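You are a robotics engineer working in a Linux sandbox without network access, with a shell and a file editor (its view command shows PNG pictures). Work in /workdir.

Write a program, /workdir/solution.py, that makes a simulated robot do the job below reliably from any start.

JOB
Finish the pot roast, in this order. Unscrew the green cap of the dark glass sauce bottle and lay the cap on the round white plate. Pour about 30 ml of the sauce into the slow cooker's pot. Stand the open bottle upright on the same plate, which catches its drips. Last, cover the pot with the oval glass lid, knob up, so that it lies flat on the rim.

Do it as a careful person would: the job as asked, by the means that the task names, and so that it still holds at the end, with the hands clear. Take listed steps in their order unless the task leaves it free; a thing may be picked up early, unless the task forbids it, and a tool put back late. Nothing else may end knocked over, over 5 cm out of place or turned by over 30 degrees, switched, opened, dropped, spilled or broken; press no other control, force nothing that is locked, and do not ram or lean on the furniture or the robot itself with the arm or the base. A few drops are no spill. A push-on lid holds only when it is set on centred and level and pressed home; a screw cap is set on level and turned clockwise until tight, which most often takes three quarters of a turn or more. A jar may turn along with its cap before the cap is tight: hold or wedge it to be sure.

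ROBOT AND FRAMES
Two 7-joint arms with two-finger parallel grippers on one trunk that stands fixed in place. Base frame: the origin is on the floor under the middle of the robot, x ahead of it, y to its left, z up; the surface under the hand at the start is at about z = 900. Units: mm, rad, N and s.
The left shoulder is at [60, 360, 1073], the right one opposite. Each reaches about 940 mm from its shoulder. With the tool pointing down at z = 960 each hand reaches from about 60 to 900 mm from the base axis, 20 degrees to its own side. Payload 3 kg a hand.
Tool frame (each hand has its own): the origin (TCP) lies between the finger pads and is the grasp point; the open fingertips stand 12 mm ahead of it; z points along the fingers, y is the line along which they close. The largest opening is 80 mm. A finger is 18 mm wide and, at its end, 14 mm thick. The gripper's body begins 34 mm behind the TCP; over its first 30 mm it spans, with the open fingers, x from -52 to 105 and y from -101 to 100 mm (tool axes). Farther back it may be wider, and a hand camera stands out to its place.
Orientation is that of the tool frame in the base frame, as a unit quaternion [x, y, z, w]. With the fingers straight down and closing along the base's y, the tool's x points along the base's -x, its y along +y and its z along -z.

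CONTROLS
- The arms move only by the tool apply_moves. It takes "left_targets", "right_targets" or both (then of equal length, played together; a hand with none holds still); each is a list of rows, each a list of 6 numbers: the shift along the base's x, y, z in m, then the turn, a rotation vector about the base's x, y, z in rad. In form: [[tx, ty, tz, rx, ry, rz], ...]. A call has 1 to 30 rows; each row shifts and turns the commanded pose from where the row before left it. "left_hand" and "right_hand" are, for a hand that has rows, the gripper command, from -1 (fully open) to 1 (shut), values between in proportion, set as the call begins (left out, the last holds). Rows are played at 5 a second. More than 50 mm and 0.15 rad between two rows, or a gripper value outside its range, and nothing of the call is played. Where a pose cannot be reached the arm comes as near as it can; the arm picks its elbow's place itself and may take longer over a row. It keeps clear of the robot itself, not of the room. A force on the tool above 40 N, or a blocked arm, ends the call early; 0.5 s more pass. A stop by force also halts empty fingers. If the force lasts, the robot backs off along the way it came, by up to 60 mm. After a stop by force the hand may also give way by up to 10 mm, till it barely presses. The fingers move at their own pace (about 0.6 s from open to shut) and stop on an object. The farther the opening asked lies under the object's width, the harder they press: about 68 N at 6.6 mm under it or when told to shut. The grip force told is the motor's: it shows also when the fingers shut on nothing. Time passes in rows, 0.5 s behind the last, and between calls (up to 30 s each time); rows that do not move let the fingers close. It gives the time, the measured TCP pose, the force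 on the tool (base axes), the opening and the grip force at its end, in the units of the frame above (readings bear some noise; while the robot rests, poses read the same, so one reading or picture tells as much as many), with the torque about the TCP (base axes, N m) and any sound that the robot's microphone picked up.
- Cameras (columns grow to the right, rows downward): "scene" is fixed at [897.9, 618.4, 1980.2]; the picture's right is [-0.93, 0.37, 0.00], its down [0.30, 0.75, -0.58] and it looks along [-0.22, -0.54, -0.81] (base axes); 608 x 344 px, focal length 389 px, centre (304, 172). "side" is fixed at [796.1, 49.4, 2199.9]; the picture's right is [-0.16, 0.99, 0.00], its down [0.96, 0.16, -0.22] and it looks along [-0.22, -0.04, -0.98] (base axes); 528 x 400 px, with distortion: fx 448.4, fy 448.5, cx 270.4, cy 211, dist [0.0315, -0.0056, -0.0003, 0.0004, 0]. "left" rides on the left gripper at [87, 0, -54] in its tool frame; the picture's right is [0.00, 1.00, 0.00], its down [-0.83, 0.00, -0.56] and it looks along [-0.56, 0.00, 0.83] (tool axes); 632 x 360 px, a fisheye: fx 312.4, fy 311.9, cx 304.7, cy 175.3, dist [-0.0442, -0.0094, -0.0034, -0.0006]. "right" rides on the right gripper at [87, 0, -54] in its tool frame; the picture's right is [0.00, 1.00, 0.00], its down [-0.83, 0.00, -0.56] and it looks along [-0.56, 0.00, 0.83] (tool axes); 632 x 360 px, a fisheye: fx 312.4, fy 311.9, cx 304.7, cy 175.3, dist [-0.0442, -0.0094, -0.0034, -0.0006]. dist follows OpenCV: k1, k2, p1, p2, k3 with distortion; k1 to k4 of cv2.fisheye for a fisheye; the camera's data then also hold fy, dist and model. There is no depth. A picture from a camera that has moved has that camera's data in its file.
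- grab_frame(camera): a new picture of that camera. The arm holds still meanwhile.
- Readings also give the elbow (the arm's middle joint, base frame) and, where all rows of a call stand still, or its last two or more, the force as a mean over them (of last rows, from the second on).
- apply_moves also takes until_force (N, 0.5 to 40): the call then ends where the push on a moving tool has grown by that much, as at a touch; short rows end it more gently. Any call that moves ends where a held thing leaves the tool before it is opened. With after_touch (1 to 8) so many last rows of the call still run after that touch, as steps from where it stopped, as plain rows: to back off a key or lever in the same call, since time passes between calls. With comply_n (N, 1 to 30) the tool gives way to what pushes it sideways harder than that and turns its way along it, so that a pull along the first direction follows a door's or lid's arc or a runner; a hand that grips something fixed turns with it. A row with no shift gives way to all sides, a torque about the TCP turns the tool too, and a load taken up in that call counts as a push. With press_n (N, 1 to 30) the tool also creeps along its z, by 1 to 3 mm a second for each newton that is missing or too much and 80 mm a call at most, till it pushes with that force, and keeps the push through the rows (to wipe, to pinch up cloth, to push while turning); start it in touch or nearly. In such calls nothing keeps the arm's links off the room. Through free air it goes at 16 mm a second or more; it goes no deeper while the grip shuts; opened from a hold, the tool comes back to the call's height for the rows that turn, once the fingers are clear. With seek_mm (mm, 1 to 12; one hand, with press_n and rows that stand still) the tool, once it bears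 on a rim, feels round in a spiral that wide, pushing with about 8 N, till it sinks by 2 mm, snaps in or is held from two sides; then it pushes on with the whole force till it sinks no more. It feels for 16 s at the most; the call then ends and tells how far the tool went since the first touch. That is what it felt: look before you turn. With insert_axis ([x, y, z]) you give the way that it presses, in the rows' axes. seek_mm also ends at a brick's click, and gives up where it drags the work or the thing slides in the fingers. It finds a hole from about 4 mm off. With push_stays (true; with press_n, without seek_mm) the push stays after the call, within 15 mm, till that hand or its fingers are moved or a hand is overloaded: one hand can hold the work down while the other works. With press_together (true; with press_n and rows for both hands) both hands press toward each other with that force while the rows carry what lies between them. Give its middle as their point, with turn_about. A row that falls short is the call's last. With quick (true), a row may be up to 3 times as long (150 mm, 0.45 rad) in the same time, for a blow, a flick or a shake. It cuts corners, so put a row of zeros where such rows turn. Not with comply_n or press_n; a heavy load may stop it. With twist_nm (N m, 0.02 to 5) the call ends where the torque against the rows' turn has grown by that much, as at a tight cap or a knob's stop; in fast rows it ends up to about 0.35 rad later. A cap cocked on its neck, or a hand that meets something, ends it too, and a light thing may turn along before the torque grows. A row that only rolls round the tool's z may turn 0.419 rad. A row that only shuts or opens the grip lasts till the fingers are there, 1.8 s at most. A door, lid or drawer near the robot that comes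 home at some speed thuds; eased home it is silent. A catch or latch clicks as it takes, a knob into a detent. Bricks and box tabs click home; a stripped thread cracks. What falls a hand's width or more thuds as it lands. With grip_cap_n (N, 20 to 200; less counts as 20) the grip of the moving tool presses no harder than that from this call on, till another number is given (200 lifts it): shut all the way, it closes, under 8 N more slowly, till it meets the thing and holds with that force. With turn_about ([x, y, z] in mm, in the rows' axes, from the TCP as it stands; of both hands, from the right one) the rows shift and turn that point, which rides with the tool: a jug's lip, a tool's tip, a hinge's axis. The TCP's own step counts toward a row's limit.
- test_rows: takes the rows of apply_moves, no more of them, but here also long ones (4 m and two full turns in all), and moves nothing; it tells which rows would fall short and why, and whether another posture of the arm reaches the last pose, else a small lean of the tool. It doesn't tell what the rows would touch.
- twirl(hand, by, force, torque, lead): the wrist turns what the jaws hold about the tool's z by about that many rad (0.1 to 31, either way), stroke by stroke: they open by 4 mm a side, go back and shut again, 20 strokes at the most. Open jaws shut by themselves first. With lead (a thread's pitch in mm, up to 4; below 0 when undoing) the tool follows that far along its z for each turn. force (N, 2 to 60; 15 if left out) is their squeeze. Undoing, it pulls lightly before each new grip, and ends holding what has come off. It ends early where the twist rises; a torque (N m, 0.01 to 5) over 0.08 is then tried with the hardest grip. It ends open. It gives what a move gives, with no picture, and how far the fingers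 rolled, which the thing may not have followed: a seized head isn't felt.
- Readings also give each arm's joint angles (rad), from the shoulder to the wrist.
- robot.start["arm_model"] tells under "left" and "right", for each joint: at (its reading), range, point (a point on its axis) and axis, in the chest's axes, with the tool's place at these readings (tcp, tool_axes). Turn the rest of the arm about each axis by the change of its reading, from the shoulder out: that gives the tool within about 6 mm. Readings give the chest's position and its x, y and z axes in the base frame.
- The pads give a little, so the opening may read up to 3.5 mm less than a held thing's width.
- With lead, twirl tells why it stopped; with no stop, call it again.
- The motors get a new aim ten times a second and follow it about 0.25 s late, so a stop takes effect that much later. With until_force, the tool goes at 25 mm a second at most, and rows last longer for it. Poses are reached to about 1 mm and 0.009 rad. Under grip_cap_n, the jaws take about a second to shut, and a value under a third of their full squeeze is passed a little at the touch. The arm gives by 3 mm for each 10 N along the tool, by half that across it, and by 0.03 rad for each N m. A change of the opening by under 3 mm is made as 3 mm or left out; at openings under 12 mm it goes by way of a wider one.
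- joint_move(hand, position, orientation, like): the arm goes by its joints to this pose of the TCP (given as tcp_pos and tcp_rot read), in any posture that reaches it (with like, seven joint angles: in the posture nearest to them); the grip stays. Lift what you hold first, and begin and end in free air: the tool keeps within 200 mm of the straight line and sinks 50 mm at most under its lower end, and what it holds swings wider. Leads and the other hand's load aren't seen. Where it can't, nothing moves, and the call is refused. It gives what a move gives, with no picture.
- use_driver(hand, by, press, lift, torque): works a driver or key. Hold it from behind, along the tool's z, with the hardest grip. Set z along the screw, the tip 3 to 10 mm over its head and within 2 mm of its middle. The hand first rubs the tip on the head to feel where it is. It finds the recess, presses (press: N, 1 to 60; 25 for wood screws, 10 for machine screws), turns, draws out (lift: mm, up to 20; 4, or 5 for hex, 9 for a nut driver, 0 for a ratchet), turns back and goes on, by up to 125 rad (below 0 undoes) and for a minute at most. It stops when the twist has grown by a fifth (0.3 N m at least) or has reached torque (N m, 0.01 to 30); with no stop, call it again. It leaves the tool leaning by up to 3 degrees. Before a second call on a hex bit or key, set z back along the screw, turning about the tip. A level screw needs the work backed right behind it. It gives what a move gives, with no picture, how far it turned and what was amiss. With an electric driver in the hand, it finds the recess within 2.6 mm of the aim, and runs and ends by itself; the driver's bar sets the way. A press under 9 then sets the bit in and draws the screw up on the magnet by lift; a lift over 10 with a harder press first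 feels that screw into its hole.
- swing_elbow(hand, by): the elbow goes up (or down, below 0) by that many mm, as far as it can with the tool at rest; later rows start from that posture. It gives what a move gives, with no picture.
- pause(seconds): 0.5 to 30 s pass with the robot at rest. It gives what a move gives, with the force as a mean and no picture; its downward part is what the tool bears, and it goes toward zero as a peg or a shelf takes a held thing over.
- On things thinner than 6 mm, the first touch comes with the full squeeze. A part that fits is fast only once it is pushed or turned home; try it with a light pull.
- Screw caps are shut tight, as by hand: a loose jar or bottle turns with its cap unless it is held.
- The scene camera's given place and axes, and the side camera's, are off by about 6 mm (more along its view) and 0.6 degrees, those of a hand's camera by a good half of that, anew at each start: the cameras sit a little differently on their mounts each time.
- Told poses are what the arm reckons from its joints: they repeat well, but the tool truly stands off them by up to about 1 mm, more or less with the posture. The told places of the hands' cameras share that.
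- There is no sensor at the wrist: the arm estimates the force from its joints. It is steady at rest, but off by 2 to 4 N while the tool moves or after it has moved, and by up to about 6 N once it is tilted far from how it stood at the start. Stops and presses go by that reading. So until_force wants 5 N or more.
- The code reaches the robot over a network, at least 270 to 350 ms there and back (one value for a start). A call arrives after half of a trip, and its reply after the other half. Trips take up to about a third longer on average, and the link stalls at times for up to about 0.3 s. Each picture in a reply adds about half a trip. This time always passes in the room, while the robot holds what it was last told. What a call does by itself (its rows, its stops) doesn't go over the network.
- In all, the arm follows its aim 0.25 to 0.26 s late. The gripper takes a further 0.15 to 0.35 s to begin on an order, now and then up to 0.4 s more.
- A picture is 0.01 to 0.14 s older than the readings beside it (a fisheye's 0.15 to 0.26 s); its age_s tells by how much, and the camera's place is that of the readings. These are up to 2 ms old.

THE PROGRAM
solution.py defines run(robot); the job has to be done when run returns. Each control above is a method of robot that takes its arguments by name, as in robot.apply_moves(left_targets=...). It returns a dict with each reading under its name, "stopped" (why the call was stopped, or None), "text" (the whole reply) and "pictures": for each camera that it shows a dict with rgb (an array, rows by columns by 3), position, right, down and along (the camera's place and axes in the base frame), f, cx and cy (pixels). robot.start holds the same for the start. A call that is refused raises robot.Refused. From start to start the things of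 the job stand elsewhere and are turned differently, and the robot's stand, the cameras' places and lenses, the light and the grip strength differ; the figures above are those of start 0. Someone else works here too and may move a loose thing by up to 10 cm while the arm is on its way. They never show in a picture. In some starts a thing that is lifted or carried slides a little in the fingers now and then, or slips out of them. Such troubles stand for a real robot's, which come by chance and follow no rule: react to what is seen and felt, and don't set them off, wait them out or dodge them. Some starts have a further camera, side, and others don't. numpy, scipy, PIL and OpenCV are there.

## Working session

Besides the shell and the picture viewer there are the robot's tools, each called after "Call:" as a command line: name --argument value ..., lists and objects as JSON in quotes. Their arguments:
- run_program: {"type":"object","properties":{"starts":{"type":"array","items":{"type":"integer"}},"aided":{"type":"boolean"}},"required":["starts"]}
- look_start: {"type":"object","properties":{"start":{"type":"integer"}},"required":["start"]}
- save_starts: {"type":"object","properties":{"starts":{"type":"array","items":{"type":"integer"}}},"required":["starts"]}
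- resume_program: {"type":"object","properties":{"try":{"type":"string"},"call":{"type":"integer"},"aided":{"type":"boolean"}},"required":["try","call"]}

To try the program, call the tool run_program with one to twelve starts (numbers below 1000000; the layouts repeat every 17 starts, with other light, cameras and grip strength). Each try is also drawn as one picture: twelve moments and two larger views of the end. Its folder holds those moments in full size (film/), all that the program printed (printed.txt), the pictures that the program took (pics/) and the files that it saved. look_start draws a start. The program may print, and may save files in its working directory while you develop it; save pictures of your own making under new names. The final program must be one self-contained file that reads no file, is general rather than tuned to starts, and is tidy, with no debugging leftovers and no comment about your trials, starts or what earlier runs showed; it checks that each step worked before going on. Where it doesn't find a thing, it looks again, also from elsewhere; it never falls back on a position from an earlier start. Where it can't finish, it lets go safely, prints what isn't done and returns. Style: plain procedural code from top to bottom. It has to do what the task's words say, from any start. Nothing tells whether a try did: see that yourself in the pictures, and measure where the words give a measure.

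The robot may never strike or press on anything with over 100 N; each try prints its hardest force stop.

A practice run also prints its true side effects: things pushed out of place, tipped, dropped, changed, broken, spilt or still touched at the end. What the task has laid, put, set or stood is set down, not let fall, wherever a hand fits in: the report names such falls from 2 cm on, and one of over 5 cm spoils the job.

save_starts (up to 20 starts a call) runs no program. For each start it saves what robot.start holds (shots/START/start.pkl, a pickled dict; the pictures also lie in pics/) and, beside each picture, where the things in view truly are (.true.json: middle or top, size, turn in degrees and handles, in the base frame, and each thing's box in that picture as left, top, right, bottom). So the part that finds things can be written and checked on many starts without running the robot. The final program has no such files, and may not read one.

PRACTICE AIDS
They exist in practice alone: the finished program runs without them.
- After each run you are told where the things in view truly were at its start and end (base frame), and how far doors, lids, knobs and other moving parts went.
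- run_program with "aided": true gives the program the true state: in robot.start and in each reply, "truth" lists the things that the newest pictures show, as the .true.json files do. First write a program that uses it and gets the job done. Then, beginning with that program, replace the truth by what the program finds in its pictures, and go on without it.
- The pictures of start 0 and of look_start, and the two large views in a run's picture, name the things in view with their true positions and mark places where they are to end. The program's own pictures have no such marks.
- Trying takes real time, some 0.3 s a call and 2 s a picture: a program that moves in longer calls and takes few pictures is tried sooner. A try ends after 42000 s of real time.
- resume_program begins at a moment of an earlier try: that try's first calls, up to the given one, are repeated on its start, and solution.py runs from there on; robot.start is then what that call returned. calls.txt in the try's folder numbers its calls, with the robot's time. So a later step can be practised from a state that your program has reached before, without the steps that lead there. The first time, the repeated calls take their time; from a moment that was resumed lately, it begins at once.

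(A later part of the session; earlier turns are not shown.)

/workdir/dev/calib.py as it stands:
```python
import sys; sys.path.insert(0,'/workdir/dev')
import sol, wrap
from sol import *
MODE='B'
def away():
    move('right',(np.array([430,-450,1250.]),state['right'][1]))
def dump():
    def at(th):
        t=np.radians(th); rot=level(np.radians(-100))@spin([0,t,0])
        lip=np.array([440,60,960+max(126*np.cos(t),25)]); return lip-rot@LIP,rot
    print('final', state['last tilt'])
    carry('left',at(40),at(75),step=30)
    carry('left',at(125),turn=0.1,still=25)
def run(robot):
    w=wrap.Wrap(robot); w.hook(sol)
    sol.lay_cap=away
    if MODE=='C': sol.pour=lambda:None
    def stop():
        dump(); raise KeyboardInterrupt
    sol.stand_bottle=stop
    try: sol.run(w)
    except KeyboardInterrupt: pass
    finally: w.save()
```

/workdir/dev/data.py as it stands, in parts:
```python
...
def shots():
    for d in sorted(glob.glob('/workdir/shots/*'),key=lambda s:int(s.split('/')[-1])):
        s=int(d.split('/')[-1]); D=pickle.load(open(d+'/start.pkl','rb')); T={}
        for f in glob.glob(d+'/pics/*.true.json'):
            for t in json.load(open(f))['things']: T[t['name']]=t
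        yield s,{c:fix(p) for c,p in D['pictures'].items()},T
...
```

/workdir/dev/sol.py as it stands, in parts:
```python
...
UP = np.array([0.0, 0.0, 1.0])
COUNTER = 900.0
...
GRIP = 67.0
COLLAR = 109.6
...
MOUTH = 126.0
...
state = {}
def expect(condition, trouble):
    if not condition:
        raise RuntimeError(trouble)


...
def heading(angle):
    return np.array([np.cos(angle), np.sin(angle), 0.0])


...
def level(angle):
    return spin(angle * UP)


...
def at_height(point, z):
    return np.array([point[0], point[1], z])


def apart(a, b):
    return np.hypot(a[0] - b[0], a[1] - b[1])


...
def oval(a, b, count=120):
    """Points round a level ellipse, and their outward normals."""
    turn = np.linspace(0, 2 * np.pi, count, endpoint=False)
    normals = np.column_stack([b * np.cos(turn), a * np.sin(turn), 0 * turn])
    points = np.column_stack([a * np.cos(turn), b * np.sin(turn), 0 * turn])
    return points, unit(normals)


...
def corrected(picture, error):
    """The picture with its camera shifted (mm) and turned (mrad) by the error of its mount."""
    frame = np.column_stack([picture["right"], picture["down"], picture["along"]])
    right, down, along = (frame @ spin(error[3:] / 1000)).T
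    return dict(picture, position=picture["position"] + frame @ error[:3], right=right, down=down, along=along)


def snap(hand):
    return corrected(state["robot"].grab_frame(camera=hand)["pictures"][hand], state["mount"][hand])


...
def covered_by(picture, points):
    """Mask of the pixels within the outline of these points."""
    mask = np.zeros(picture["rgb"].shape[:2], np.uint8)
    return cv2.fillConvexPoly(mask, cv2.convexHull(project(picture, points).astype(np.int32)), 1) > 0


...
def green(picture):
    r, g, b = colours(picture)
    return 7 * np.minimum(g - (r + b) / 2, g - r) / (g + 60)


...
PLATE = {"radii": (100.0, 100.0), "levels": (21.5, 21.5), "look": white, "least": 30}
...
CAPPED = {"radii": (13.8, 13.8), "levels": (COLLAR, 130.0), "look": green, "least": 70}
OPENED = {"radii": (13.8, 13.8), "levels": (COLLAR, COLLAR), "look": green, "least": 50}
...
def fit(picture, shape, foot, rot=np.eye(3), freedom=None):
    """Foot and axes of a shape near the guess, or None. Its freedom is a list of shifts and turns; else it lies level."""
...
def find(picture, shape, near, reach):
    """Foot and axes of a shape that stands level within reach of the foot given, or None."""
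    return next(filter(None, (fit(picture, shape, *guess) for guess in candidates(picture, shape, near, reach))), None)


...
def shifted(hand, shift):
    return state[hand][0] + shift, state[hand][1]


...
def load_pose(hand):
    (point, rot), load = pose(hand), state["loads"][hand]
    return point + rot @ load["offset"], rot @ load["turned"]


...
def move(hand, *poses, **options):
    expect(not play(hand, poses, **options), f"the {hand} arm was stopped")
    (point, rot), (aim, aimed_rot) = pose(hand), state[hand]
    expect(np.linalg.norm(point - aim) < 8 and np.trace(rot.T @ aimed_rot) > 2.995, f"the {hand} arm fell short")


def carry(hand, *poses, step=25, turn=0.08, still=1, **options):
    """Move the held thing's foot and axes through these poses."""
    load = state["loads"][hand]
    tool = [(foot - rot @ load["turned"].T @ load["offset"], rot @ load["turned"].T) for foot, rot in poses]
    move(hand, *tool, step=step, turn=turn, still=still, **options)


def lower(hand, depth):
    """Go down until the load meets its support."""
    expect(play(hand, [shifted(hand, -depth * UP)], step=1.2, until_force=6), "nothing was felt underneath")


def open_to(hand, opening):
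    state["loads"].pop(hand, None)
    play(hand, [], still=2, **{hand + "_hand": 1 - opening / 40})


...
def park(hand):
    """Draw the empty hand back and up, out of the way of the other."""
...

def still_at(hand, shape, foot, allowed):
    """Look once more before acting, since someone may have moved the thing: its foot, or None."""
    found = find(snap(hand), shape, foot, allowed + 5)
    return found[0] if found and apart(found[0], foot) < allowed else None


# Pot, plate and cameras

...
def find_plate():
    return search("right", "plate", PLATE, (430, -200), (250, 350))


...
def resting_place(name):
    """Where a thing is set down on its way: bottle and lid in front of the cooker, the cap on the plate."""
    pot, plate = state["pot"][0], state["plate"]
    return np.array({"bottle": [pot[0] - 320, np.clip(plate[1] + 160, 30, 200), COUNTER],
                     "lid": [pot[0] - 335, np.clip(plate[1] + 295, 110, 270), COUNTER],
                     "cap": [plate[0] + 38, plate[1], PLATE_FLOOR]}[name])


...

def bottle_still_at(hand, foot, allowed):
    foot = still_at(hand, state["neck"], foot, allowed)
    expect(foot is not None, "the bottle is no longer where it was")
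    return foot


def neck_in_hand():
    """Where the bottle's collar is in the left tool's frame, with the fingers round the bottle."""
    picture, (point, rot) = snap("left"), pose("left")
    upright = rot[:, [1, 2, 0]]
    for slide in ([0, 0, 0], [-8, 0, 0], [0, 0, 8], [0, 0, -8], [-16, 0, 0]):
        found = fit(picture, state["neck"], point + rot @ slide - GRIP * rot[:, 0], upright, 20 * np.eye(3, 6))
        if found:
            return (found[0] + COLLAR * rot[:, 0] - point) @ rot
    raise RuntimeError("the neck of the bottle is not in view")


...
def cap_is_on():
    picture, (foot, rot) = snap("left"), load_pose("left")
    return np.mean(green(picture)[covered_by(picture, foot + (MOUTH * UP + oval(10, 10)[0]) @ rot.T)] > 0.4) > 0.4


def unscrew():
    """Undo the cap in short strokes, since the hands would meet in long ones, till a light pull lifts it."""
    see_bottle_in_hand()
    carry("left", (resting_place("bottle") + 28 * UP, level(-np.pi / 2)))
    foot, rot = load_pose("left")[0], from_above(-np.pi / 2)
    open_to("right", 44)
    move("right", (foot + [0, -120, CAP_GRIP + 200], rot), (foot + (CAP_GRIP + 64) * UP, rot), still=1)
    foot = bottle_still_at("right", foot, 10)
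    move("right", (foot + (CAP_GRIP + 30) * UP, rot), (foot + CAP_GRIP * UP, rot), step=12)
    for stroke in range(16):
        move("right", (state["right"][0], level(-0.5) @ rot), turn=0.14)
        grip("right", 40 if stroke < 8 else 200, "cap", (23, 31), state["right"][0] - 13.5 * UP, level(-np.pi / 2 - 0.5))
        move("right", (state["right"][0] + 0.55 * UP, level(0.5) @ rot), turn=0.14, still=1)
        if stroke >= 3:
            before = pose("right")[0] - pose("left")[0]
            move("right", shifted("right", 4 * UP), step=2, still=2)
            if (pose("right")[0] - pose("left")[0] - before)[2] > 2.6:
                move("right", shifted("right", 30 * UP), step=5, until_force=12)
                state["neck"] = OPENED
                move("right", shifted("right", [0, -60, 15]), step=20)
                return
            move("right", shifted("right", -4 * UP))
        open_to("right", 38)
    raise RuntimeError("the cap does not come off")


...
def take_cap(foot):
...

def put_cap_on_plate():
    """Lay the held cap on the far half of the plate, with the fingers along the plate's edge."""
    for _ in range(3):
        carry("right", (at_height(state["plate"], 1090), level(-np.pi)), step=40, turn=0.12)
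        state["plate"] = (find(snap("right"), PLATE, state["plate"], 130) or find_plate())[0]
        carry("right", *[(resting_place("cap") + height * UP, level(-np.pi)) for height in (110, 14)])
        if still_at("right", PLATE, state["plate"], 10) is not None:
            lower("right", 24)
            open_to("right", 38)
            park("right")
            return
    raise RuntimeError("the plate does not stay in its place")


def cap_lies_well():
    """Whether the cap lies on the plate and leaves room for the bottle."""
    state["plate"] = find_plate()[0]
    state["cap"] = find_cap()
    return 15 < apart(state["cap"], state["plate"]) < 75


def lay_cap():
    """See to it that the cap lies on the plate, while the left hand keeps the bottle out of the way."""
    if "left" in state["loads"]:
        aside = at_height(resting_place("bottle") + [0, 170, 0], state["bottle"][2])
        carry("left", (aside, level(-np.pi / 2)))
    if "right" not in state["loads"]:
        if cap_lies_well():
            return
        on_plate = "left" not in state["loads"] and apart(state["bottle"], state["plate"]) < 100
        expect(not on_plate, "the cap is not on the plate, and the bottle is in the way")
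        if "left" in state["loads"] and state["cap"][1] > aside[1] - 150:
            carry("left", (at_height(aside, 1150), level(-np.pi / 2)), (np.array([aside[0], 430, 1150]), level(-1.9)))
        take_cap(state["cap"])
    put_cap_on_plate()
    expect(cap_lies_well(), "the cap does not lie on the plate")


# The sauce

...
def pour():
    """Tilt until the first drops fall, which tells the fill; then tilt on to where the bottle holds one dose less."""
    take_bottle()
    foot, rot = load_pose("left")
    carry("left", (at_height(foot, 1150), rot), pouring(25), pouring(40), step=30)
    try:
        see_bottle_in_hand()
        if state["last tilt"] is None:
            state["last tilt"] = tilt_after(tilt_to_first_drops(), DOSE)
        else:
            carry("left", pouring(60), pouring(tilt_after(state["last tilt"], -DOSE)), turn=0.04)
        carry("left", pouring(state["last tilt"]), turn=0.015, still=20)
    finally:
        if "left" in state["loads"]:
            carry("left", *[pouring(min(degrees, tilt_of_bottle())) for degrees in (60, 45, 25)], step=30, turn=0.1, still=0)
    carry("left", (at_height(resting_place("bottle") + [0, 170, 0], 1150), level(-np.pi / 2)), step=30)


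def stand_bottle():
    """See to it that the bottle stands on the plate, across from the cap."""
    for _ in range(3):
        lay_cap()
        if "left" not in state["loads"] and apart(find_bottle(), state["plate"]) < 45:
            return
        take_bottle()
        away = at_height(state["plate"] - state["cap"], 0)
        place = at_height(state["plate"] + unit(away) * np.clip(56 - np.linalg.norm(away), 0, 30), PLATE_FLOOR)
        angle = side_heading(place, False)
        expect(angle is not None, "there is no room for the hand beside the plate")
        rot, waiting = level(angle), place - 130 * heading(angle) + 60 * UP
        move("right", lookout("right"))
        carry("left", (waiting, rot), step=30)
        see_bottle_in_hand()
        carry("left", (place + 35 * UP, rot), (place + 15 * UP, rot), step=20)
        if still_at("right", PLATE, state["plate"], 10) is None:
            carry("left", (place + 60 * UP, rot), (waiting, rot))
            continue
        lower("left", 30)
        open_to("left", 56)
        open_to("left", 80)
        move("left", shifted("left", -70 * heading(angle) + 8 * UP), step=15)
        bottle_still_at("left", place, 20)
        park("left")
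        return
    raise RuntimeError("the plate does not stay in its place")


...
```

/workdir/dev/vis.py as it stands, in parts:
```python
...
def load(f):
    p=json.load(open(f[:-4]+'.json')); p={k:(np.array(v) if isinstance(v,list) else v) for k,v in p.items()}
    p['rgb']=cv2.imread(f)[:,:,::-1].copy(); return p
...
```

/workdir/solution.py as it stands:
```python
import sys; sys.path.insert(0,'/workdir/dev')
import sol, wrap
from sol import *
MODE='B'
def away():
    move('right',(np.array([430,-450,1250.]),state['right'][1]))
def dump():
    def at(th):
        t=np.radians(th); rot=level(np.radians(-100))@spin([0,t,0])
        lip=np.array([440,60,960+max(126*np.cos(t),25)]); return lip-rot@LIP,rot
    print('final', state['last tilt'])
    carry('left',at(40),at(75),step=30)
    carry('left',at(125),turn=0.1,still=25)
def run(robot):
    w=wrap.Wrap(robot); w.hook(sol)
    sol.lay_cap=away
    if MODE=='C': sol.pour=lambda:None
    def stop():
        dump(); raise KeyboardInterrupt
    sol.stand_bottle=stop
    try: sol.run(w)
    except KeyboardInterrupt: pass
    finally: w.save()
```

View /tmp/v/a.png

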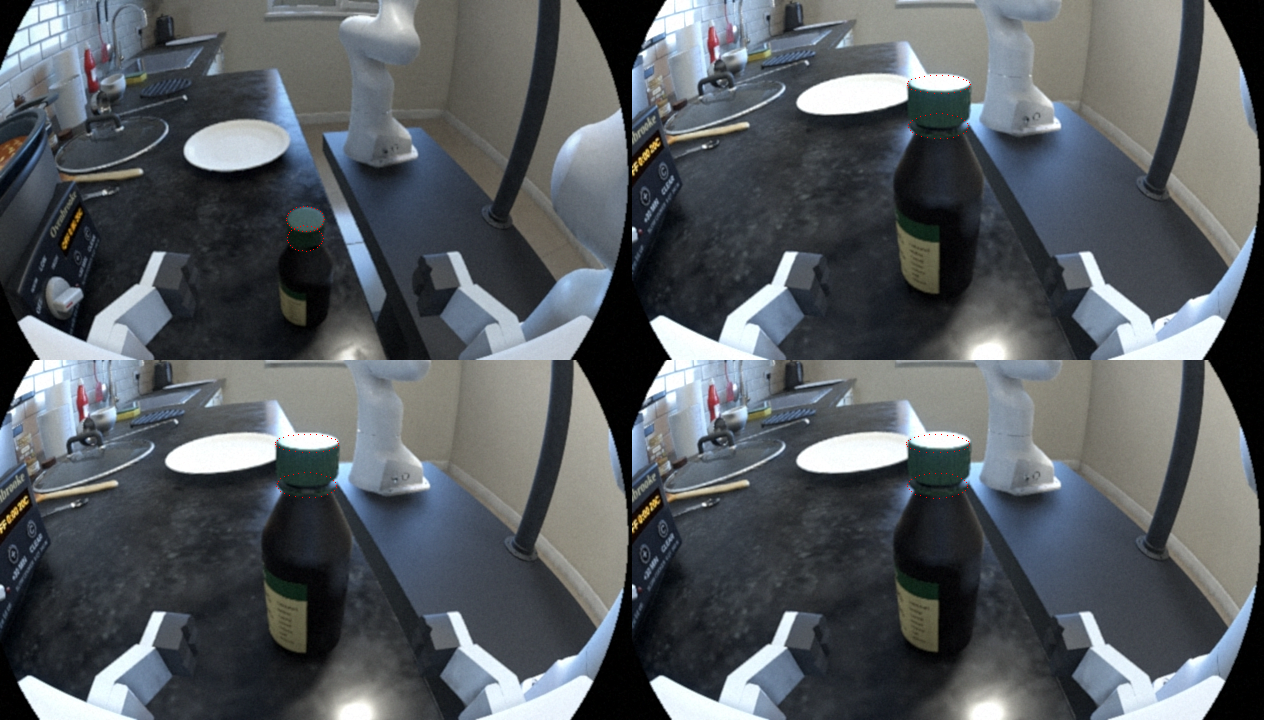

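```bash
cd /workdir && cat > /tmp/t9.py <<'E'
import sys,glob; sys.path.insert(0,'/workdir/dev')
from sol import *; import sol; from data import *
np.set_printoptions(precision=1,suppress=True,linewidth=170)
state['calibrated']=True
rng=np.random.default_rng(0)
for r in sorted(glob.glob('runs/02[01]*')):
    o=[]
    for e in log(r[5:]):
        if e['cam']!='left' or 'bottle cap' not in e['truth']: continue
        s=e['state']; p=np.array(s['left_tcp_pos']); rot=Rotation.from_quat(s['left_tcp_rot']).as_matrix(); pic=corrected(e['pic'],e['mount'])
        b=C(e['all']['browning sauce bottle']); c=C(e['truth']['bottle cap']); foot=b-63*UP
        if abs(rot[2,2])>.1 or np.linalg.norm(b-p)>100 or np.linalg.norm(c-b)>62: continue
        if np.linalg.norm(b-p)>40:
            f=fit(pic,OPENED,foot+[2,-2,0]); fa=0
            for k in range(25):
                d=heading(rng.uniform(0,7))*rng.uniform(18,60); g=fit(pic,OPENED,foot+d); fa+= g is not None and apart(g[0],foot+d)<15 and apart(g[0],foot)>8
            o.append(f"far {f and (f[0]-foot)[:2]} fa{fa}")
        else:
            fs=[fit(pic,sh,p-GRIP*rot[:,0],rot[:,[1,2,0]],20*np.eye(3,6)) for sh in (CAPPED,OPENED)]
            o.append('in '+' '.join(str(f and (f[0]-foot)@rot) for f in fs))
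    print(r[-7:],' | '.join(o[:1]+o[-4:-2]))
E
OMP_NUM_THREADS=1 timeout 500 python3 /tmp/t9.py
```

```text
start13 far [2.1 1.7] fa0 | in [-1.4 -1.5  0.1] [-0.1 -1.4 -0.9] | in [-1.3 -1.8 -0.1] [-0.3 -1.7 -0.9]
start14 far [-0.6 -0.2] fa0 | in [ 1.2  1.2 -1.3] [ 2.7  1.3 -2.7] | in [ 1.4  1.4 -1.1] [ 3.   1.5 -2.5]
start15 far None fa2 | in [ 1.4  0.8 -1.5] [ 2.8  1.  -2.6] | in [ 0.9  0.3 -1.6] [ 1.7  0.3 -2.2]
_start6 far [-0.8 -0.9] fa1 | in [ 1.4  0.4 -0.4] [ 2.6  0.4 -1.4] | in [ 1.7  0.6 -0.6] [ 2.8  0.6 -1.6]
start17 far [-0.7 -3.3] fa1 | in [ 2.3  2.1 -1.5] [ 3.6  2.  -2.6] | in [ 2.3  2.1 -0.8] [ 3.5  2.1 -1.8]
start18 far [-0.8  1.2] fa0 | in [ 0.4  1.6 -0.6] [ 1.6  1.6 -1.6] | in [ 0.7  1.3 -1. ] [ 1.9  1.3 -2.1]
start19 far [-1.  -2.8] fa3 | in [1.7 0.3 0.3] [ 3.1  0.3 -0.9] | in [2.  0.7 0.7] [ 3.5  0.6 -0.7]
start20 far [-0.3 -1.2] fa3 | in [ 1.9  1.2 -1.4] [ 3.7  1.2 -2.7] | in [ 2.1  1.5 -1.5] [ 4.2  1.5 -3.1]
start21 far [-0.4  0.1] fa0 | in [ 0.9 -0.5 -0.8] [ 2.  -0.5 -1.8] | in [ 0.3 -0.4 -0.3] [ 2.1 -0.4 -2. ]
start22 far [0.  1.9] fa0 | in [-1.  -0.1  0.4] [ 0.1 -0.1 -0.6] | in [-0.4  0.3 -0. ] [ 0.6  0.3 -0.9]
start23 far [-2.   0.7] fa0 | in [-0.6  2.5  1.6] [0.9 2.4 0.5] | in [-0.9  2.2  1.5] [0.8 2.  0.1]
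start24 far [-0.5 -2.1] fa1 | in [ 2.3  1.2 -1.1] [ 4.   1.3 -2.3] | in [ 2.7  1.  -1.4] [ 4.2  1.  -2.5]
start25 far [-0.4 -1.5] fa2 | in [1.6 0.2 1. ] [ 3.1  0.3 -0.2] | in [1.7 0.7 0.4] [ 3.1  0.8 -0.7]
start26 far [-1.2  0.1] fa2 | in [-0.3  0.4  0. ] [ 1.3  0.4 -1.3] | in [-0.3  0.6 -0. ] [ 0.6  0.5 -0.8]
```

```bash
cd /workdir && python3 - <<'E'
s=open('dev/sol.py').read()
def rep(a,b,n=1):
    global s
    assert s.count(a)>=1,a
    s=s.replace(a,b)
def between(a,b,new):
    global s
    i=s.index(a); j=s.index(b,i); s=s[:i]+new+s[j:]
between('def still_at(','# Pot, plate and cameras','''def plate_in_place():
    """Look once more before setting a thing on the plate, since someone may have moved it."""
    found = find(snap("right"), PLATE, state["plate"], 15)
    return found and apart(found[0], state["plate"]) < 10


''')
between('def bottle_still_at(','def neck_in_hand','''def bottle_still_at(hand, foot, allowed):
    """Look once more before acting, since someone may have moved the bottle. If its cap glares, the collar will do."""
    picture = snap(hand)
    found = find(picture, state["neck"], foot, allowed + 5) or fit(picture, OPENED, foot)
    expect(found and apart(found[0], foot) < allowed, "the bottle is no longer where it was")
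    return found[0]


''')
between('    for slide in ([0, 0, 0], [-8','    raise RuntimeError("the neck of','''    for shape in (state["neck"], OPENED):
        for slide in ([0, 0, 0], [-8, 0, 0], [0, 0, 8], [0, 0, -8], [-16, 0, 0]):
            found = fit(picture, shape, point + rot @ slide - GRIP * rot[:, 0], upright, 20 * np.eye(3, 6))
            if found:
                return (found[0] + COLLAR * rot[:, 0] - point) @ rot
''')
rep('foot + (MOUTH * UP + oval(10, 10)[0]) @ rot.T)','foot + (116 * UP + oval(7, 7)[0]) @ rot.T)')
rep('''                move("right", shifted("right", [0, -60, 15]), step=20)
                return''','''                foot = load_pose("right")[0] + [0, -160, 0]
                carry("right", *[(at_height(foot, z), level(-np.pi / 2)) for z in (foot[2], 940)], step=35, turn=0.14, still=0)
                return''')
between('def put_cap_on_plate','def cap_lies_well','''def keep_bottle_from(place):
    """Have the left hand draw the bottle up and back if it is near where the right hand is about to go."""
    if "left" in state["loads"] and state["bottle"][1] < place[1] + 150:
        high = at_height(state["bottle"], 1150)
        carry("left", (high, level(-np.pi / 2)), (np.array([high[0], 430, high[2]]), level(-1.9)))


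def put_cap_on_plate():
    """Bring the held cap low over the far half of the plate, and lay it down with the fingers along the plate's edge."""
    for _ in range(3):
        keep_bottle_from(state["plate"])
        place, rot = resting_place("cap"), level(-np.pi)
        carry("right", (place + 30 * UP, rot), step=35, turn=0.14)
        if plate_in_place():
            carry("right", (place + 13 * UP, rot), step=9, still=0)
            lower("right", 24)
            open_to("right", 38)
            park("right")
            return
        state["plate"] = find_plate()[0]
        keep_bottle_from(state["plate"])
        carry("right", (resting_place("cap") + 150 * UP, rot), step=35, turn=0.14)
    raise RuntimeError("the plate does not stay in its place")


''')
between('def lay_cap','# The sauce','''def lay_cap():
    """See to it that the cap lies on the plate."""
    if "right" not in state["loads"]:
        if cap_lies_well():
            return
        on_plate = "left" not in state["loads"] and apart(state["bottle"], state["plate"]) < 100
        expect(not on_plate, "the cap is not on the plate, and the bottle is in the way")
        keep_bottle_from(state["cap"])
        take_cap(state["cap"])
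    put_cap_on_plate()
    expect(cap_lies_well(), "the cap does not lie on the plate")


''')
rep('''    carry("left", (at_height(resting_place("bottle") + [0, 170, 0], 1150), level(-np.pi / 2)), step=30)''',
'''    carry("left", *[(at_height(resting_place("bottle"), z), level(-np.pi / 2)) for z in (1150, COUNTER + 35)], step=30)''')
rep('if still_at("right", PLATE, state["plate"], 10) is None:','if not plate_in_place():')
open('dev/sol.py','w').write(s)
E
grep -n "still_at" dev/sol.py; cat > /tmp/t10.py <<'E'
import sys,glob; sys.path.insert(0,'/workdir/dev')
from sol import *; import sol; from data import *
np.set_printoptions(precision=2,suppress=True,linewidth=170)
for r in sorted(glob.glob('runs/02[01]*')):
    o=[]
    for e in log(r[5:]):
        if e['cam']!='left': continue
        s=e['state']; p=np.array(s['left_tcp_pos']); rot=Rotation.from_quat(s['left_tcp_rot']).as_matrix(); pic=corrected(e['pic'],e['mount'])
        if abs(rot[2,2])>.1 or s['left_finger_gap']>50: continue
        up=rot[:,[1,2,0]]; foot=p-GRIP*rot[:,0]
        o.append(round(np.mean(green(pic)[covered_by(pic,foot+(116*UP+oval(7,7)[0])@up.T)]>0.4),2))
    print(r[-7:],*o)
import pickle
s=pickle.load(open('shots/0/start.pkl','rb')); print(s['arm_model']['right']['range'])
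print([ (n,C(T['side plate'])[:2].tolist()) for n,_,T in shots() if n<17])
E
OMP_NUM_THREADS=1 timeout 500 python3 /tmp/t10.py
```

```text
519:def bottle_still_at(hand, foot, allowed):
555:    foot = bottle_still_at("left", foot, 15)
557:    bottle_still_at("left", foot, 5)
583:    foot = bottle_still_at("left", foot, 15)
585:    bottle_still_at("left", foot, 15)
611:    foot = bottle_still_at("right", foot, 10)
791:        bottle_still_at("left", place, 20)
start13 1.0 1.0 1.0 1.0 0.0 0.0
start14 1.0 1.0 1.0 1.0 0.0 0.0
start15 1.0 1.0 1.0 1.0 0.0 0.0
_start6 1.0 1.0 1.0 1.0 0.0 0.0
start17 1.0 1.0 1.0 1.0 0.0
start18 1.0 1.0 1.0 1.0 0.0
start19 1.0 1.0 1.0 1.0 0.0
start20 1.0 1.0 1.0 1.0 0.0
start21 1.0 1.0 1.0 1.0 0.0
start22 1.0 1.0 1.0 1.0 0.0
start23 1.0 1.0 1.0 1.0 0.0
start24 1.0 1.0 1.0 1.0 0.0
start25 1.0 1.0 1.0 1.0 0.0
start26 1.0 1.0 1.0 1.0 0.0
[[-2.86234, 2.86234], [-1.72788, 1.72788], [-2.86234, 2.86234], [0.10472, 3.03687], [-2.86234, 2.86234], [-0.57596, 3.12414], [-3.64774, 2.07694]]
[(0, [450.0, -194.0]), (1, [470.0, -374.0]), (2, [389.0, -235.0]), (3, [439.0, -207.0]), (4, [415.0, -133.0]), (5, [415.0, -251.0]), (6, [414.0, -164.0]), (7, [461.0, -101.0]), (8, [358.0, -192.0]), (9, [378.0, -167.0]), (10, [323.0, -209.0]), (11, [403.0, -355.0]), (12, [403.0, -279.0]), (13, [384.0, -243.0]), (14, [368.0, -162.0]), (15, [378.0, -307.0]), (16, [377.0, -118.0])]
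```

```bash
cd /workdir && python3 - <<'E'
s=open('dev/sol.py').read()
a='''        state["plate"] = find_plate()[0]
        keep_bottle_from(state["plate"])
        carry("right", (resting_place("cap") + 150 * UP, rot), step=35, turn=0.14)
'''
b='''        carry("right", (place + 150 * UP, rot), step=35)
        state["plate"] = (find(snap("right"), PLATE, state["plate"], 130) or find_plate())[0]
'''
assert a in s
open('dev/sol.py','w').write(s.replace(a,b))
s=open('dev/calib.py').read()
s=s.replace("MODE='B'","MODE='C'").replace("    sol.lay_cap=away\n","").replace("[440,60,","[state['pot'][0][0]-350,40,").replace("    carry('left',at(40),at(75),step=30)","    carry('left',(at_height(load_pose('left')[0],1050),level(-np.pi/2)),at(40),at(75),step=30)")
open('dev/calib.py','w').write(s)
E
cp dev/calib.py solution.py
```

```text
(no output)
```

Call:
run_program --starts '[17,18,20,21,22,23,24,26]' --aided true

```text
start 17: the program ran to its end; ended at 171 s after 90 calls; force stops 0; side effects: browning tipped; spilled 60 ml or g; browning is still touched; something was spilt; picture: runs/022_start17/film.png
truly, at the start (base frame, mm): browning sauce bottle middle [507.0, 220.0, 963.0], turned -44.0 degrees; side plate middle [450.0, -194.0, 910.0], turned 1.0 degrees; slow cooker pot middle [800.0, 200.0, 1036.0], turned -90.0 degrees; glass lid middle [792.0, -246.0, 938.0], turned -2.0 degrees; pot rim top [800.0, 200.0, 1092.0], turned -90.0 degrees; bottle cap middle [507.0, 220.0, 1021.0], turned -44.0 degrees; onion piece middle [719.0, 204.0, 1066.0], turned -6.0 degrees; onion piece middle [724.0, 277.0, 1065.0], turned -162.0 degrees; onion piece middle [744.0, 182.0, 1066.0], turned -128.0 degrees; heat dial middle [636.0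, 245.0, 972.0], turned to -60.0 degrees (shut -60.0, open 60.0); onion piece middle [745.0, 314.0, 1065.0], turned -9.0 degrees; onion piece middle [758.0, 140.0, 1065.0], turned -114.0 degrees; onion piece middle [743.0, 85.0, 1066.0], turned -67.0 degrees; onion piece middle [773.0, 297.0, 1067.0], turned -43.0 degrees
truly, at the end (base frame, mm): browning sauce bottle middle [460.0, 86.0, 1031.0], turned 40.0 degrees; side plate middle [450.0, -194.0, 910.0], turned 1.0 degrees; slow cooker pot middle [800.0, 200.0, 1036.0], turned -90.0 degrees; glass lid middle [792.0, -246.0, 938.0], turned -2.0 degrees; pot rim top [800.0, 200.0, 1092.0], turned -90.0 degrees; heat dial middle [636.0, 245.0, 972.0], turned to -60.0 degrees (shut -60.0, open 60.0); onion piece middle [743.0, 85.0, 1066.0], turned -67.0 degrees; onion piece middle [719.0, 204.0, 1066.0], turned -6.0 degrees; bottle cap middle [488.0, -196.0, 914.0], turned 101.0 degrees; onion piece middle [744.0, 182.0, 1066.0], turned -128.0 degrees; onion piece middle [758.0, 140.0, 1065.0], turned -114.0 degrees; onion piece middle [777.0, 136.0, 1066.0], turned -120.0 degrees; onion piece middle [724.0, 277.0, 1065.0], turned -162.0 degrees; oval measuring spoon middle [756.0, -16.0, 904.0], turned -168.0 degrees; onion piece middle [808.0, 68.0, 1065.0], turned -150.0 degrees; slow cooker middle [794.0, 200.0, 991.0], turned -90.0 degrees
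truly, parts that move: heat dial turns from -60 (shut) to 60 (open) degrees: -60 at the start, -60 to -60 on the way, -60 at the end; crockery cupboard drawer slides from 0 (shut) to 475 (open) mm: 0 at the start, 0 to 0 on the way, 0 at the end; timer key slides from 0 (shut) to 2 (open) mm: -0 at the start, -0 to -0 on the way, -0 at the end; clear key slides from 0 (shut) to 2 (open) mm: -0 at the start, -0 to -0 on the way, -0 at the end
final None

start 18: the program ran to its end; ended at 174 s after 90 calls; force stops 0; side effects: browning tipped; spilled 74 ml or g; browning is still touched; something was spilt; picture: runs/022_start18/film.png
truly, at the start (base frame, mm): browning sauce bottle middle [517.0, 292.0, 963.0], turned -144.0 degrees; side plate middle [470.0, -374.0, 910.0], turned 168.0 degrees; slow cooker pot middle [800.0, 150.0, 1036.0], turned -90.0 degrees; glass lid middle [792.0, -296.0, 938.0], turned -2.0 degrees; pot rim top [800.0, 150.0, 1092.0], turned -90.0 degrees; bottle cap middle [517.0, 292.0, 1021.0], turned -144.0 degrees
truly, at the end (base frame, mm): browning sauce bottle middle [459.0, 84.0, 1029.0], turned 147.0 degrees; side plate middle [470.0, -374.0, 910.0], turned 168.0 degrees; slow cooker pot middle [800.0, 150.0, 1036.0], turned -90.0 degrees; glass lid middle [792.0, -296.0, 938.0], turned -2.0 degrees; pot rim top [800.0, 150.0, 1092.0], turned -90.0 degrees; heat dial middle [636.0, 195.0, 972.0], turned to -60.0 degrees (shut -60.0, open 60.0); slow cooker middle [794.0, 150.0, 991.0], turned -90.0 degrees; oval measuring spoon middle [756.0, -66.0, 904.0], turned -168.0 degrees; beef roast middle [799.0, 175.0, 1026.0], turned -91.0 degrees; onion piece middle [778.0, 279.0, 1066.0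], turned -82.0 degrees; onion piece middle [846.0, 73.0, 1065.0], turned -45.0 degrees; onion piece middle [867.0, 84.0, 1067.0], turned -35.0 degrees; wooden spoon middle [788.0, -130.0, 908.0], turned 1.0 degrees; carrot slice middle [870.0, 218.0, 1064.0], turned -58.0 degrees; onion piece middle [893.0, 132.0, 1065.0], turned -48.0 degrees
truly, parts that move: heat dial turns from -60 (shut) to 60 (open) degrees: -60 at the start, -60 to -60 on the way, -60 at the end; crockery cupboard drawer slides from 0 (shut) to 475 (open) mm: 0 at the start, 0 to 0 on the way, 0 at the end; dial turns from 0 (shut) to 355 (open) degrees: 0 at the start, 0 to 0 on the way, 0 at the end; timer key slides from 0 (shut) to 2 (open) mm: -0 at the start, -0 to -0 on the way, -0 at the end; clear key slides from 0 (shut) to 2 (open) mm: -0 at the start, -0 to -0 on the way, -0 at the end
final None

start 20: the program ran to its end; ended at 188 s after 96 calls; force stops 1, the hardest at 40 N; side effects: browning tipped; spilled 64 ml or g; browning is still touched; something was spilt; picture: runs/022_start20/film.png
truly, at the start (base frame, mm): browning sauce bottle middle [457.0, 241.0, 963.0], turned -90.0 degrees; side plate middle [439.0, -207.0, 910.0], turned -86.0 degrees; slow cooker pot middle [750.0, 200.0, 1036.0], turned -90.0 degrees; glass lid middle [742.0, -246.0, 938.0], turned -2.0 degrees; pot rim top [750.0, 200.0, 1092.0], turned -90.0 degrees; onion piece middle [695.0, 314.0, 1065.0], turned -9.0 degrees; onion piece middle [674.0, 277.0, 1065.0], turned -162.0 degrees; onion piece middle [728.0, 329.0, 1066.0], turned -82.0 degrees; onion piece middle [669.0, 204.0, 1066.0], turned -6.0 degrees; bottle cap middle [457.0, 241.0, 1021.0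], turned -90.0 degrees; onion piece middle [694.0, 182.0, 1066.0], turned -128.0 degrees; heat dial middle [586.0, 245.0, 972.0], turned to -60.0 degrees (shut -60.0, open 60.0); carrot slice middle [820.0, 269.0, 1064.0], turned -58.0 degrees; onion piece middle [708.0, 140.0, 1065.0], turned -114.0 degrees; beef roast middle [749.0, 225.0, 1026.0], turned -91.0 degrees; celery slice middle [829.0, 225.0, 1066.0], turned -145.0 degrees
truly, at the end (base frame, mm): browning sauce bottle middle [408.0, 86.0, 1031.0], turned 98.0 degrees; side plate middle [439.0, -207.0, 910.0], turned -86.0 degrees; slow cooker pot middle [750.0, 200.0, 1036.0], turned -90.0 degrees; glass lid middle [742.0, -246.0, 938.0], turned -2.0 degrees; pot rim top [750.0, 200.0, 1092.0], turned -90.0 degrees; heat dial middle [586.0, 245.0, 972.0], turned to -60.0 degrees (shut -60.0, open 60.0); onion piece middle [669.0, 204.0, 1066.0], turned -6.0 degrees; onion piece middle [694.0, 182.0, 1066.0], turned -128.0 degrees; onion piece middle [708.0, 140.0, 1065.0], turned -114.0 degrees; bottle cap middle [477.0, -204.0, 914.0], turned 109.0 degrees; onion piece middle [674.0, 277.0, 1065.0], turned -162.0 degrees; oval measuring spoon middle [706.0, -16.0, 904.0], turned -168.0 degrees; onion piece middle [758.0, 68.0, 1065.0], turned -150.0 degrees; slow cooker middle [744.0, 200.0, 991.0], turned -90.0 degrees; onion piece middle [776.0, 85.0, 1065.0], turned -88.0 degrees; onion piece middle [695.0, 314.0, 1065.0], turned -9.0 degrees
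truly, parts that move: heat dial turns from -60 (shut) to 60 (open) degrees: -60 at the start, -60 to -60 on the way, -60 at the end; timer key slides from 0 (shut) to 2 (open) mm: -0 at the start, -0 to -0 on the way, -0 at the end; clear key slides from 0 (shut) to 2 (open) mm: -0 at the start, -0 to -0 on the way, -0 at the end
final None

start 21: the program ran to its end; ended at 183 s after 96 calls; force stops 0; side effects: browning tipped; spilled 73 ml or g; browning is still touched; something was spilt; picture: runs/022_start21/film.png
truly, at the start (base frame, mm): browning sauce bottle middle [348.0, 218.0, 963.0], turned 70.0 degrees; side plate middle [415.0, -133.0, 910.0], turned 1.0 degrees; slow cooker pot middle [750.0, 200.0, 1036.0], turned -90.0 degrees; glass lid middle [742.0, -246.0, 938.0], turned -2.0 degrees; pot rim top [750.0, 200.0, 1092.0], turned -90.0 degrees; onion piece middle [674.0, 277.0, 1065.0], turned -162.0 degrees; onion piece middle [669.0, 204.0, 1066.0], turned -6.0 degrees; onion piece middle [728.0, 329.0, 1066.0], turned -82.0 degrees; onion piece middle [758.0, 68.0, 1065.0], turned -150.0 degrees; onion piece middle [708.0, 140.0, 1065.0], turned -114.0 degrees; bottle cap middle [348.0, 218.0, 1021.0], turned 70.0 degrees; onion piece middle [694.0, 182.0, 1066.0], turned -128.0 degrees; onion piece middle [776.0, 85.0, 1065.0], turned -88.0 degrees; celery slice middle [779.0, 104.0, 1066.0], turned -87.0 degrees
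truly, at the end (base frame, mm): browning sauce bottle middle [409.0, 85.0, 1029.0], turned -81.0 degrees; side plate middle [415.0, -133.0, 910.0], turned 1.0 degrees; slow cooker pot middle [750.0, 200.0, 1036.0], turned -90.0 degrees; glass lid middle [742.0, -246.0, 938.0], turned -2.0 degrees; pot rim top [750.0, 200.0, 1092.0], turned -90.0 degrees; bottle cap middle [454.0, -132.0, 914.0], turned -75.0 degrees; heat dial middle [586.0, 245.0, 972.0], turned to -60.0 degrees (shut -60.0, open 60.0); onion piece middle [669.0, 204.0, 1066.0], turned -6.0 degrees; onion piece middle [694.0, 182.0, 1066.0], turned -128.0 degrees; onion piece middle [708.0, 140.0, 1065.0], turned -114.0 degrees; onion piece middle [674.0, 277.0, 1065.0], turned -162.0 degrees; oval measuring spoon middle [706.0, -16.0, 904.0], turned -168.0 degrees; onion piece middle [758.0, 68.0, 1065.0], turned -150.0 degrees; slow cooker middle [744.0, 200.0, 991.0], turned -90.0 degrees; onion piece middle [776.0, 85.0, 1065.0], turned -88.0 degrees; celery slice middle [779.0, 104.0, 1066.0], turned -87.0 degrees
truly, parts that move: heat dial turns from -60 (shut) to 60 (open) degrees: -60 at the start, -60 to -60 on the way, -60 at the end; clear key slides from 0 (shut) to 2 (open) mm: -0 at the start, -0 to -0 on the way, -0 at the end; timer key slides from 0 (shut) to 2 (open) mm: -0 at the start, -0 to -0 on the way, -0 at the end
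final None

start 22: the program ran to its end; ended at 175 s after 90 calls; force stops 0; side effects: browning tipped; spilled 82 ml or g; browning is still touched; something was spilt; picture: runs/022_start22/film.png
truly, at the start (base frame, mm): browning sauce bottle middle [351.0, 83.0, 963.0], turned -97.0 degrees; side plate middle [415.0, -251.0, 910.0], turned -145.0 degrees; slow cooker pot middle [750.0, 150.0, 1036.0], turned -90.0 degrees; glass lid middle [742.0, -296.0, 938.0], turned -2.0 degrees; pot rim top [750.0, 150.0, 1092.0], turned -90.0 degrees; onion piece middle [669.0, 154.0, 1066.0], turned -6.0 degrees; onion piece middle [674.0, 227.0, 1065.0], turned -162.0 degrees; onion piece middle [694.0, 132.0, 1066.0], turned -128.0 degrees; bottle cap middle [351.0, 83.0, 1021.0], turned -97.0 degrees; onion piece middle [708.0, 90.0, 1065.0], turned -114.0 degrees; onion piece middle [728.0, 279.0, 1066.0], turned -82.0 degrees; heat dial middle [586.0, 195.0, 972.0], turned to -60.0 degrees (shut -60.0, open 60.0); beef roast middle [749.0, 175.0, 1026.0], turned -91.0 degrees; onion piece middle [758.0, 18.0, 1065.0], turned -150.0 degrees; celery slice middle [780.0, 53.0, 1066.0], turned -87.0 degrees; onion piece middle [796.0, 73.0, 1065.0], turned -45.0 degrees
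truly, at the end (base frame, mm): browning sauce bottle middle [408.0, 85.0, 1030.0], turned 74.0 degrees; side plate middle [415.0, -251.0, 910.0], turned -145.0 degrees; slow cooker pot middle [750.0, 150.0, 1036.0], turned -90.0 degrees; glass lid middle [742.0, -296.0, 938.0], turned -2.0 degrees; pot rim top [750.0, 150.0, 1092.0], turned -90.0 degrees; heat dial middle [586.0, 195.0, 972.0], turned to -60.0 degrees (shut -60.0, open 60.0); onion piece middle [669.0, 154.0, 1066.0], turned -6.0 degrees; onion piece middle [694.0, 132.0, 1066.0], turned -128.0 degrees; onion piece middle [708.0, 90.0, 1065.0], turned -114.0 degrees; onion piece middle [674.0, 227.0, 1065.0], turned -162.0 degrees; slow cooker middle [744.0, 150.0, 991.0], turned -90.0 degrees; bottle cap middle [453.0, -250.0, 914.0], turned 81.0 degrees; oval measuring spoon middle [706.0, -66.0, 904.0], turned -168.0 degrees; beef roast middle [749.0, 175.0, 1026.0], turned -91.0 degrees; onion piece middle [758.0, 18.0, 1065.0], turned -150.0 degrees; celery slice middle [780.0, 53.0, 1066.0], turned -87.0 degrees
truly, parts that move: heat dial turns from -60 (shut) to 60 (open) degrees: -60 at the start, -60 to -60 on the way, -60 at the end; crockery cupboard drawer slides from 0 (shut) to 475 (open) mm: 0 at the start, 0 to 0 on the way, 0 at the end; timer key slides from 0 (shut) to 2 (open) mm: -0 at the start, -0 to -0 on the way, -0 at the end; clear key slides from 0 (shut) to 2 (open) mm: -0 at the start, -0 to -0 on the way, -0 at the end
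final None

start 23: the program ran to its end; ended at 173 s after 90 calls; force stops 0; side effects: browning tipped; spilled 60 ml or g; browning is still touched; something was spilt; picture: runs/022_start23/film.png
truly, at the start (base frame, mm): browning sauce bottle middle [440.0, 158.0, 963.0], turned -112.0 degrees; side plate middle [414.0, -164.0, 910.0], turned -129.0 degrees; slow cooker pot middle [750.0, 100.0, 1036.0], turned -90.0 degrees; glass lid middle [742.0, -346.0, 938.0], turned -2.0 degrees; pot rim top [750.0, 100.0, 1092.0], turned -90.0 degrees; bottle cap middle [440.0, 158.0, 1021.0], turned -112.0 degrees; onion piece middle [693.0, -15.0, 1066.0], turned -67.0 degrees; onion piece middle [674.0, 177.0, 1065.0], turned -162.0 degrees; onion piece middle [708.0, 40.0, 1065.0], turned -114.0 degrees; onion piece middle [695.0, 214.0, 1065.0], turned -9.0 degrees; onion piece middle [758.0, -32.0, 1065.0], turned -150.0 degrees; onion piece middle [697.0, 202.0, 1065.0], turned -1.0 degrees; onion piece middle [727.0, 36.0, 1066.0], turned -120.0 degrees; onion piece middle [669.0, 104.0, 1066.0], turned -6.0 degrees; onion piece middle [694.0, 82.0, 1066.0], turned -128.0 degrees; onion piece middle [776.0, -15.0, 1065.0], turned -88.0 degrees
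truly, at the end (base frame, mm): browning sauce bottle middle [411.0, 84.0, 1030.0], turned 115.0 degrees; side plate middle [414.0, -164.0, 910.0], turned -129.0 degrees; slow cooker pot middle [750.0, 100.0, 1036.0], turned -90.0 degrees; glass lid middle [742.0, -346.0, 938.0], turned -2.0 degrees; pot rim top [750.0, 100.0, 1092.0], turned -90.0 degrees; heat dial middle [586.0, 145.0, 972.0], turned to -60.0 degrees (shut -60.0, open 60.0); timer key middle [595.0, 81.0, 963.0], slid to -0.0 (shut 0.0, open 2.0); clear key middle [595.0, 42.0, 963.0], slid to -0.0 (shut 0.0, open 2.0); onion piece middle [669.0, 104.0, 1066.0], turned -6.0 degrees; bottle cap middle [453.0, -164.0, 914.0], turned 50.0 degrees; onion piece middle [674.0, 177.0, 1065.0], turned -162.0 degrees; onion piece middle [694.0, 82.0, 1066.0], turned -128.0 degrees; onion piece middle [693.0, -15.0, 1066.0], turned -67.0 degrees; onion piece middle [708.0, 40.0, 1065.0], turned -114.0 degrees; onion piece middle [697.0, 202.0, 1065.0], turned -1.0 degrees; onion piece middle [695.0, 214.0, 1065.0], turned -9.0 degrees
truly, parts that move: heat dial turns from -60 (shut) to 60 (open) degrees: -60 at the start, -60 to -60 on the way, -60 at the end; clear key slides from 0 (shut) to 2 (open) mm: -0 at the start, -0 to -0 on the way, -0 at the end; timer key slides from 0 (shut) to 2 (open) mm: -0 at the start, -0 to -0 on the way, -0 at the end
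final None

start 24: the program ran to its end; ended at 169 s after 90 calls; force stops 0; side effects: browning tipped; spilled 62 ml or g; browning is still touched; something was spilt; picture: runs/022_start24/film.png
truly, at the start (base frame, mm): browning sauce bottle middle [434.0, 246.0, 963.0], turned -159.0 degrees; side plate middle [461.0, -101.0, 910.0], turned 89.0 degrees; slow cooker pot middle [750.0, 150.0, 1036.0], turned -90.0 degrees; glass lid middle [742.0, -296.0, 938.0], turned -2.0 degrees; pot rim top [750.0, 150.0, 1092.0], turned -90.0 degrees; onion piece middle [674.0, 227.0, 1065.0], turned -162.0 degrees; onion piece middle [728.0, 279.0, 1066.0], turned -82.0 degrees; onion piece middle [669.0, 154.0, 1066.0], turned -6.0 degrees; bottle cap middle [434.0, 246.0, 1021.0], turned -159.0 degrees; onion piece middle [694.0, 132.0, 1066.0], turned -128.0 degrees; onion piece middle [708.0, 90.0, 1065.0], turned -114.0 degrees; heat dial middle [586.0, 195.0, 972.0], turned to -60.0 degrees (shut -60.0, open 60.0); carrot slice middle [820.0, 219.0, 1064.0], turned -58.0 degrees; beef roast middle [749.0, 175.0, 1026.0], turned -91.0 degrees; onion piece middle [796.0, 73.0, 1065.0], turned -45.0 degrees; onion piece middle [843.0, 132.0, 1065.0], turned -48.0 degrees
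truly, at the end (base frame, mm): browning sauce bottle middle [408.0, 88.0, 1030.0], turned 158.0 degrees; side plate middle [461.0, -101.0, 910.0], turned 89.0 degrees; slow cooker pot middle [750.0, 150.0, 1036.0], turned -90.0 degrees; glass lid middle [742.0, -296.0, 938.0], turned -2.0 degrees; pot rim top [750.0, 150.0, 1092.0], turned -90.0 degrees; clear key middle [595.0, 92.0, 963.0], slid to -0.0 (shut 0.0, open 2.0); heat dial middle [586.0, 195.0, 972.0], turned to -60.0 degrees (shut -60.0, open 60.0); bottle cap middle [502.0, -104.0, 914.0], turned -1.0 degrees; onion piece middle [669.0, 154.0, 1066.0], turned -6.0 degrees; onion piece middle [694.0, 132.0, 1066.0], turned -128.0 degrees; slow cooker middle [744.0, 150.0, 991.0], turned -90.0 degrees; oval measuring spoon middle [706.0, -66.0, 904.0], turned -168.0 degrees; beef roast middle [749.0, 175.0, 1026.0], turned -91.0 degrees; celery slice middle [779.0, 54.0, 1066.0], turned -87.0 degrees; onion piece middle [728.0, 279.0, 1066.0], turned -82.0 degrees; onion piece middle [796.0, 73.0, 1065.0], turned -45.0 degrees
truly, parts that move: heat dial turns from -60 (shut) to 60 (open) degrees: -60 at the start, -60 to -60 on the way, -60 at the end; clear key slides from 0 (shut) to 2 (open) mm: -0 at the start, -0 to -0 on the way, -0 at the end; timer key slides from 0 (shut) to 2 (open) mm: -0 at the start, -0 to -0 on the way, -0 at the end
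final None

start 26: the program crashed; ended at 213 s after 116 calls; force stops 0; side effects: browning tipped; spilled 32 ml or g; browning was dropped, not set down; something was spilt; browning sauce bottle was let fall 12 cm into its place; picture: runs/022_start26/film.png
truly, at the start (base frame, mm): browning sauce bottle middle [553.0, -61.0, 963.0], turned -175.0 degrees; side plate middle [378.0, -167.0, 910.0], turned 108.0 degrees; slow cooker pot middle [750.0, 100.0, 1036.0], turned -90.0 degrees; glass lid middle [742.0, -346.0, 938.0], turned -2.0 degrees; pot rim top [750.0, 100.0, 1092.0], turned -90.0 degrees; onion piece middle [669.0, 104.0, 1066.0], turned -6.0 degrees; onion piece middle [674.0, 177.0, 1065.0], turned -162.0 degrees; bottle cap middle [553.0, -61.0, 1021.0], turned -175.0 degrees; onion piece middle [694.0, 82.0, 1066.0], turned -128.0 degrees; onion piece middle [708.0, 40.0, 1065.0], turned -114.0 degrees; onion piece middle [728.0, 229.0, 1066.0], turned -82.0 degrees; heat dial middle [586.0, 145.0, 972.0], turned to -60.0 degrees (shut -60.0, open 60.0)
truly, at the end (base frame, mm): browning sauce bottle middle [504.0, 53.0, 923.0], turned 106.0 degrees; side plate middle [378.0, -167.0, 910.0], turned 108.0 degrees; slow cooker pot middle [750.0, 100.0, 1036.0], turned -90.0 degrees; glass lid middle [742.0, -346.0, 938.0], turned -2.0 degrees; pot rim top [750.0, 100.0, 1092.0], turned -90.0 degrees
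truly, parts that move: heat dial turns from -60 (shut) to 60 (open) degrees: -60 at the start, -60 to -60 on the way, -60 at the end; clear key slides from 0 (shut) to 2 (open) mm: -0 at the start, -0 to -0 on the way, -0 at the end; timer key slides from 0 (shut) to 2 (open) mm: -0 at the start, -0 to -0 on the way, -0 at the end
final None
108 Trying to stand the bottle on the plate: the bottle is not in the left hand's grip
final None
Traceback (most recent call last):
  File "solution.py", line 20, in run
    try: sol.run(w)
         ~~~~~~~^^^
  File "/workdir/dev/sol.py", line 915, in run
    step()
    ~~~~^^
  File "solution.py", line 18, in stop
    dump(); raise KeyboardInterrupt
    ~~~~^^
  File "solution.py", line 12, in dump
    carry('left',(at_height(load_pose('left')[0],1050),level(-np.pi/2)),at(40),at(75),step=30)
                            ~~~~~~~~~^^^^^^^^
  File "/workdir/dev/sol.py", line 272, in load_pose
    (point, rot), load = pose(hand), state["loads"][hand]
                                     ~~~~~~~~~~~~~~^^^^^^
KeyError: 'left'
```

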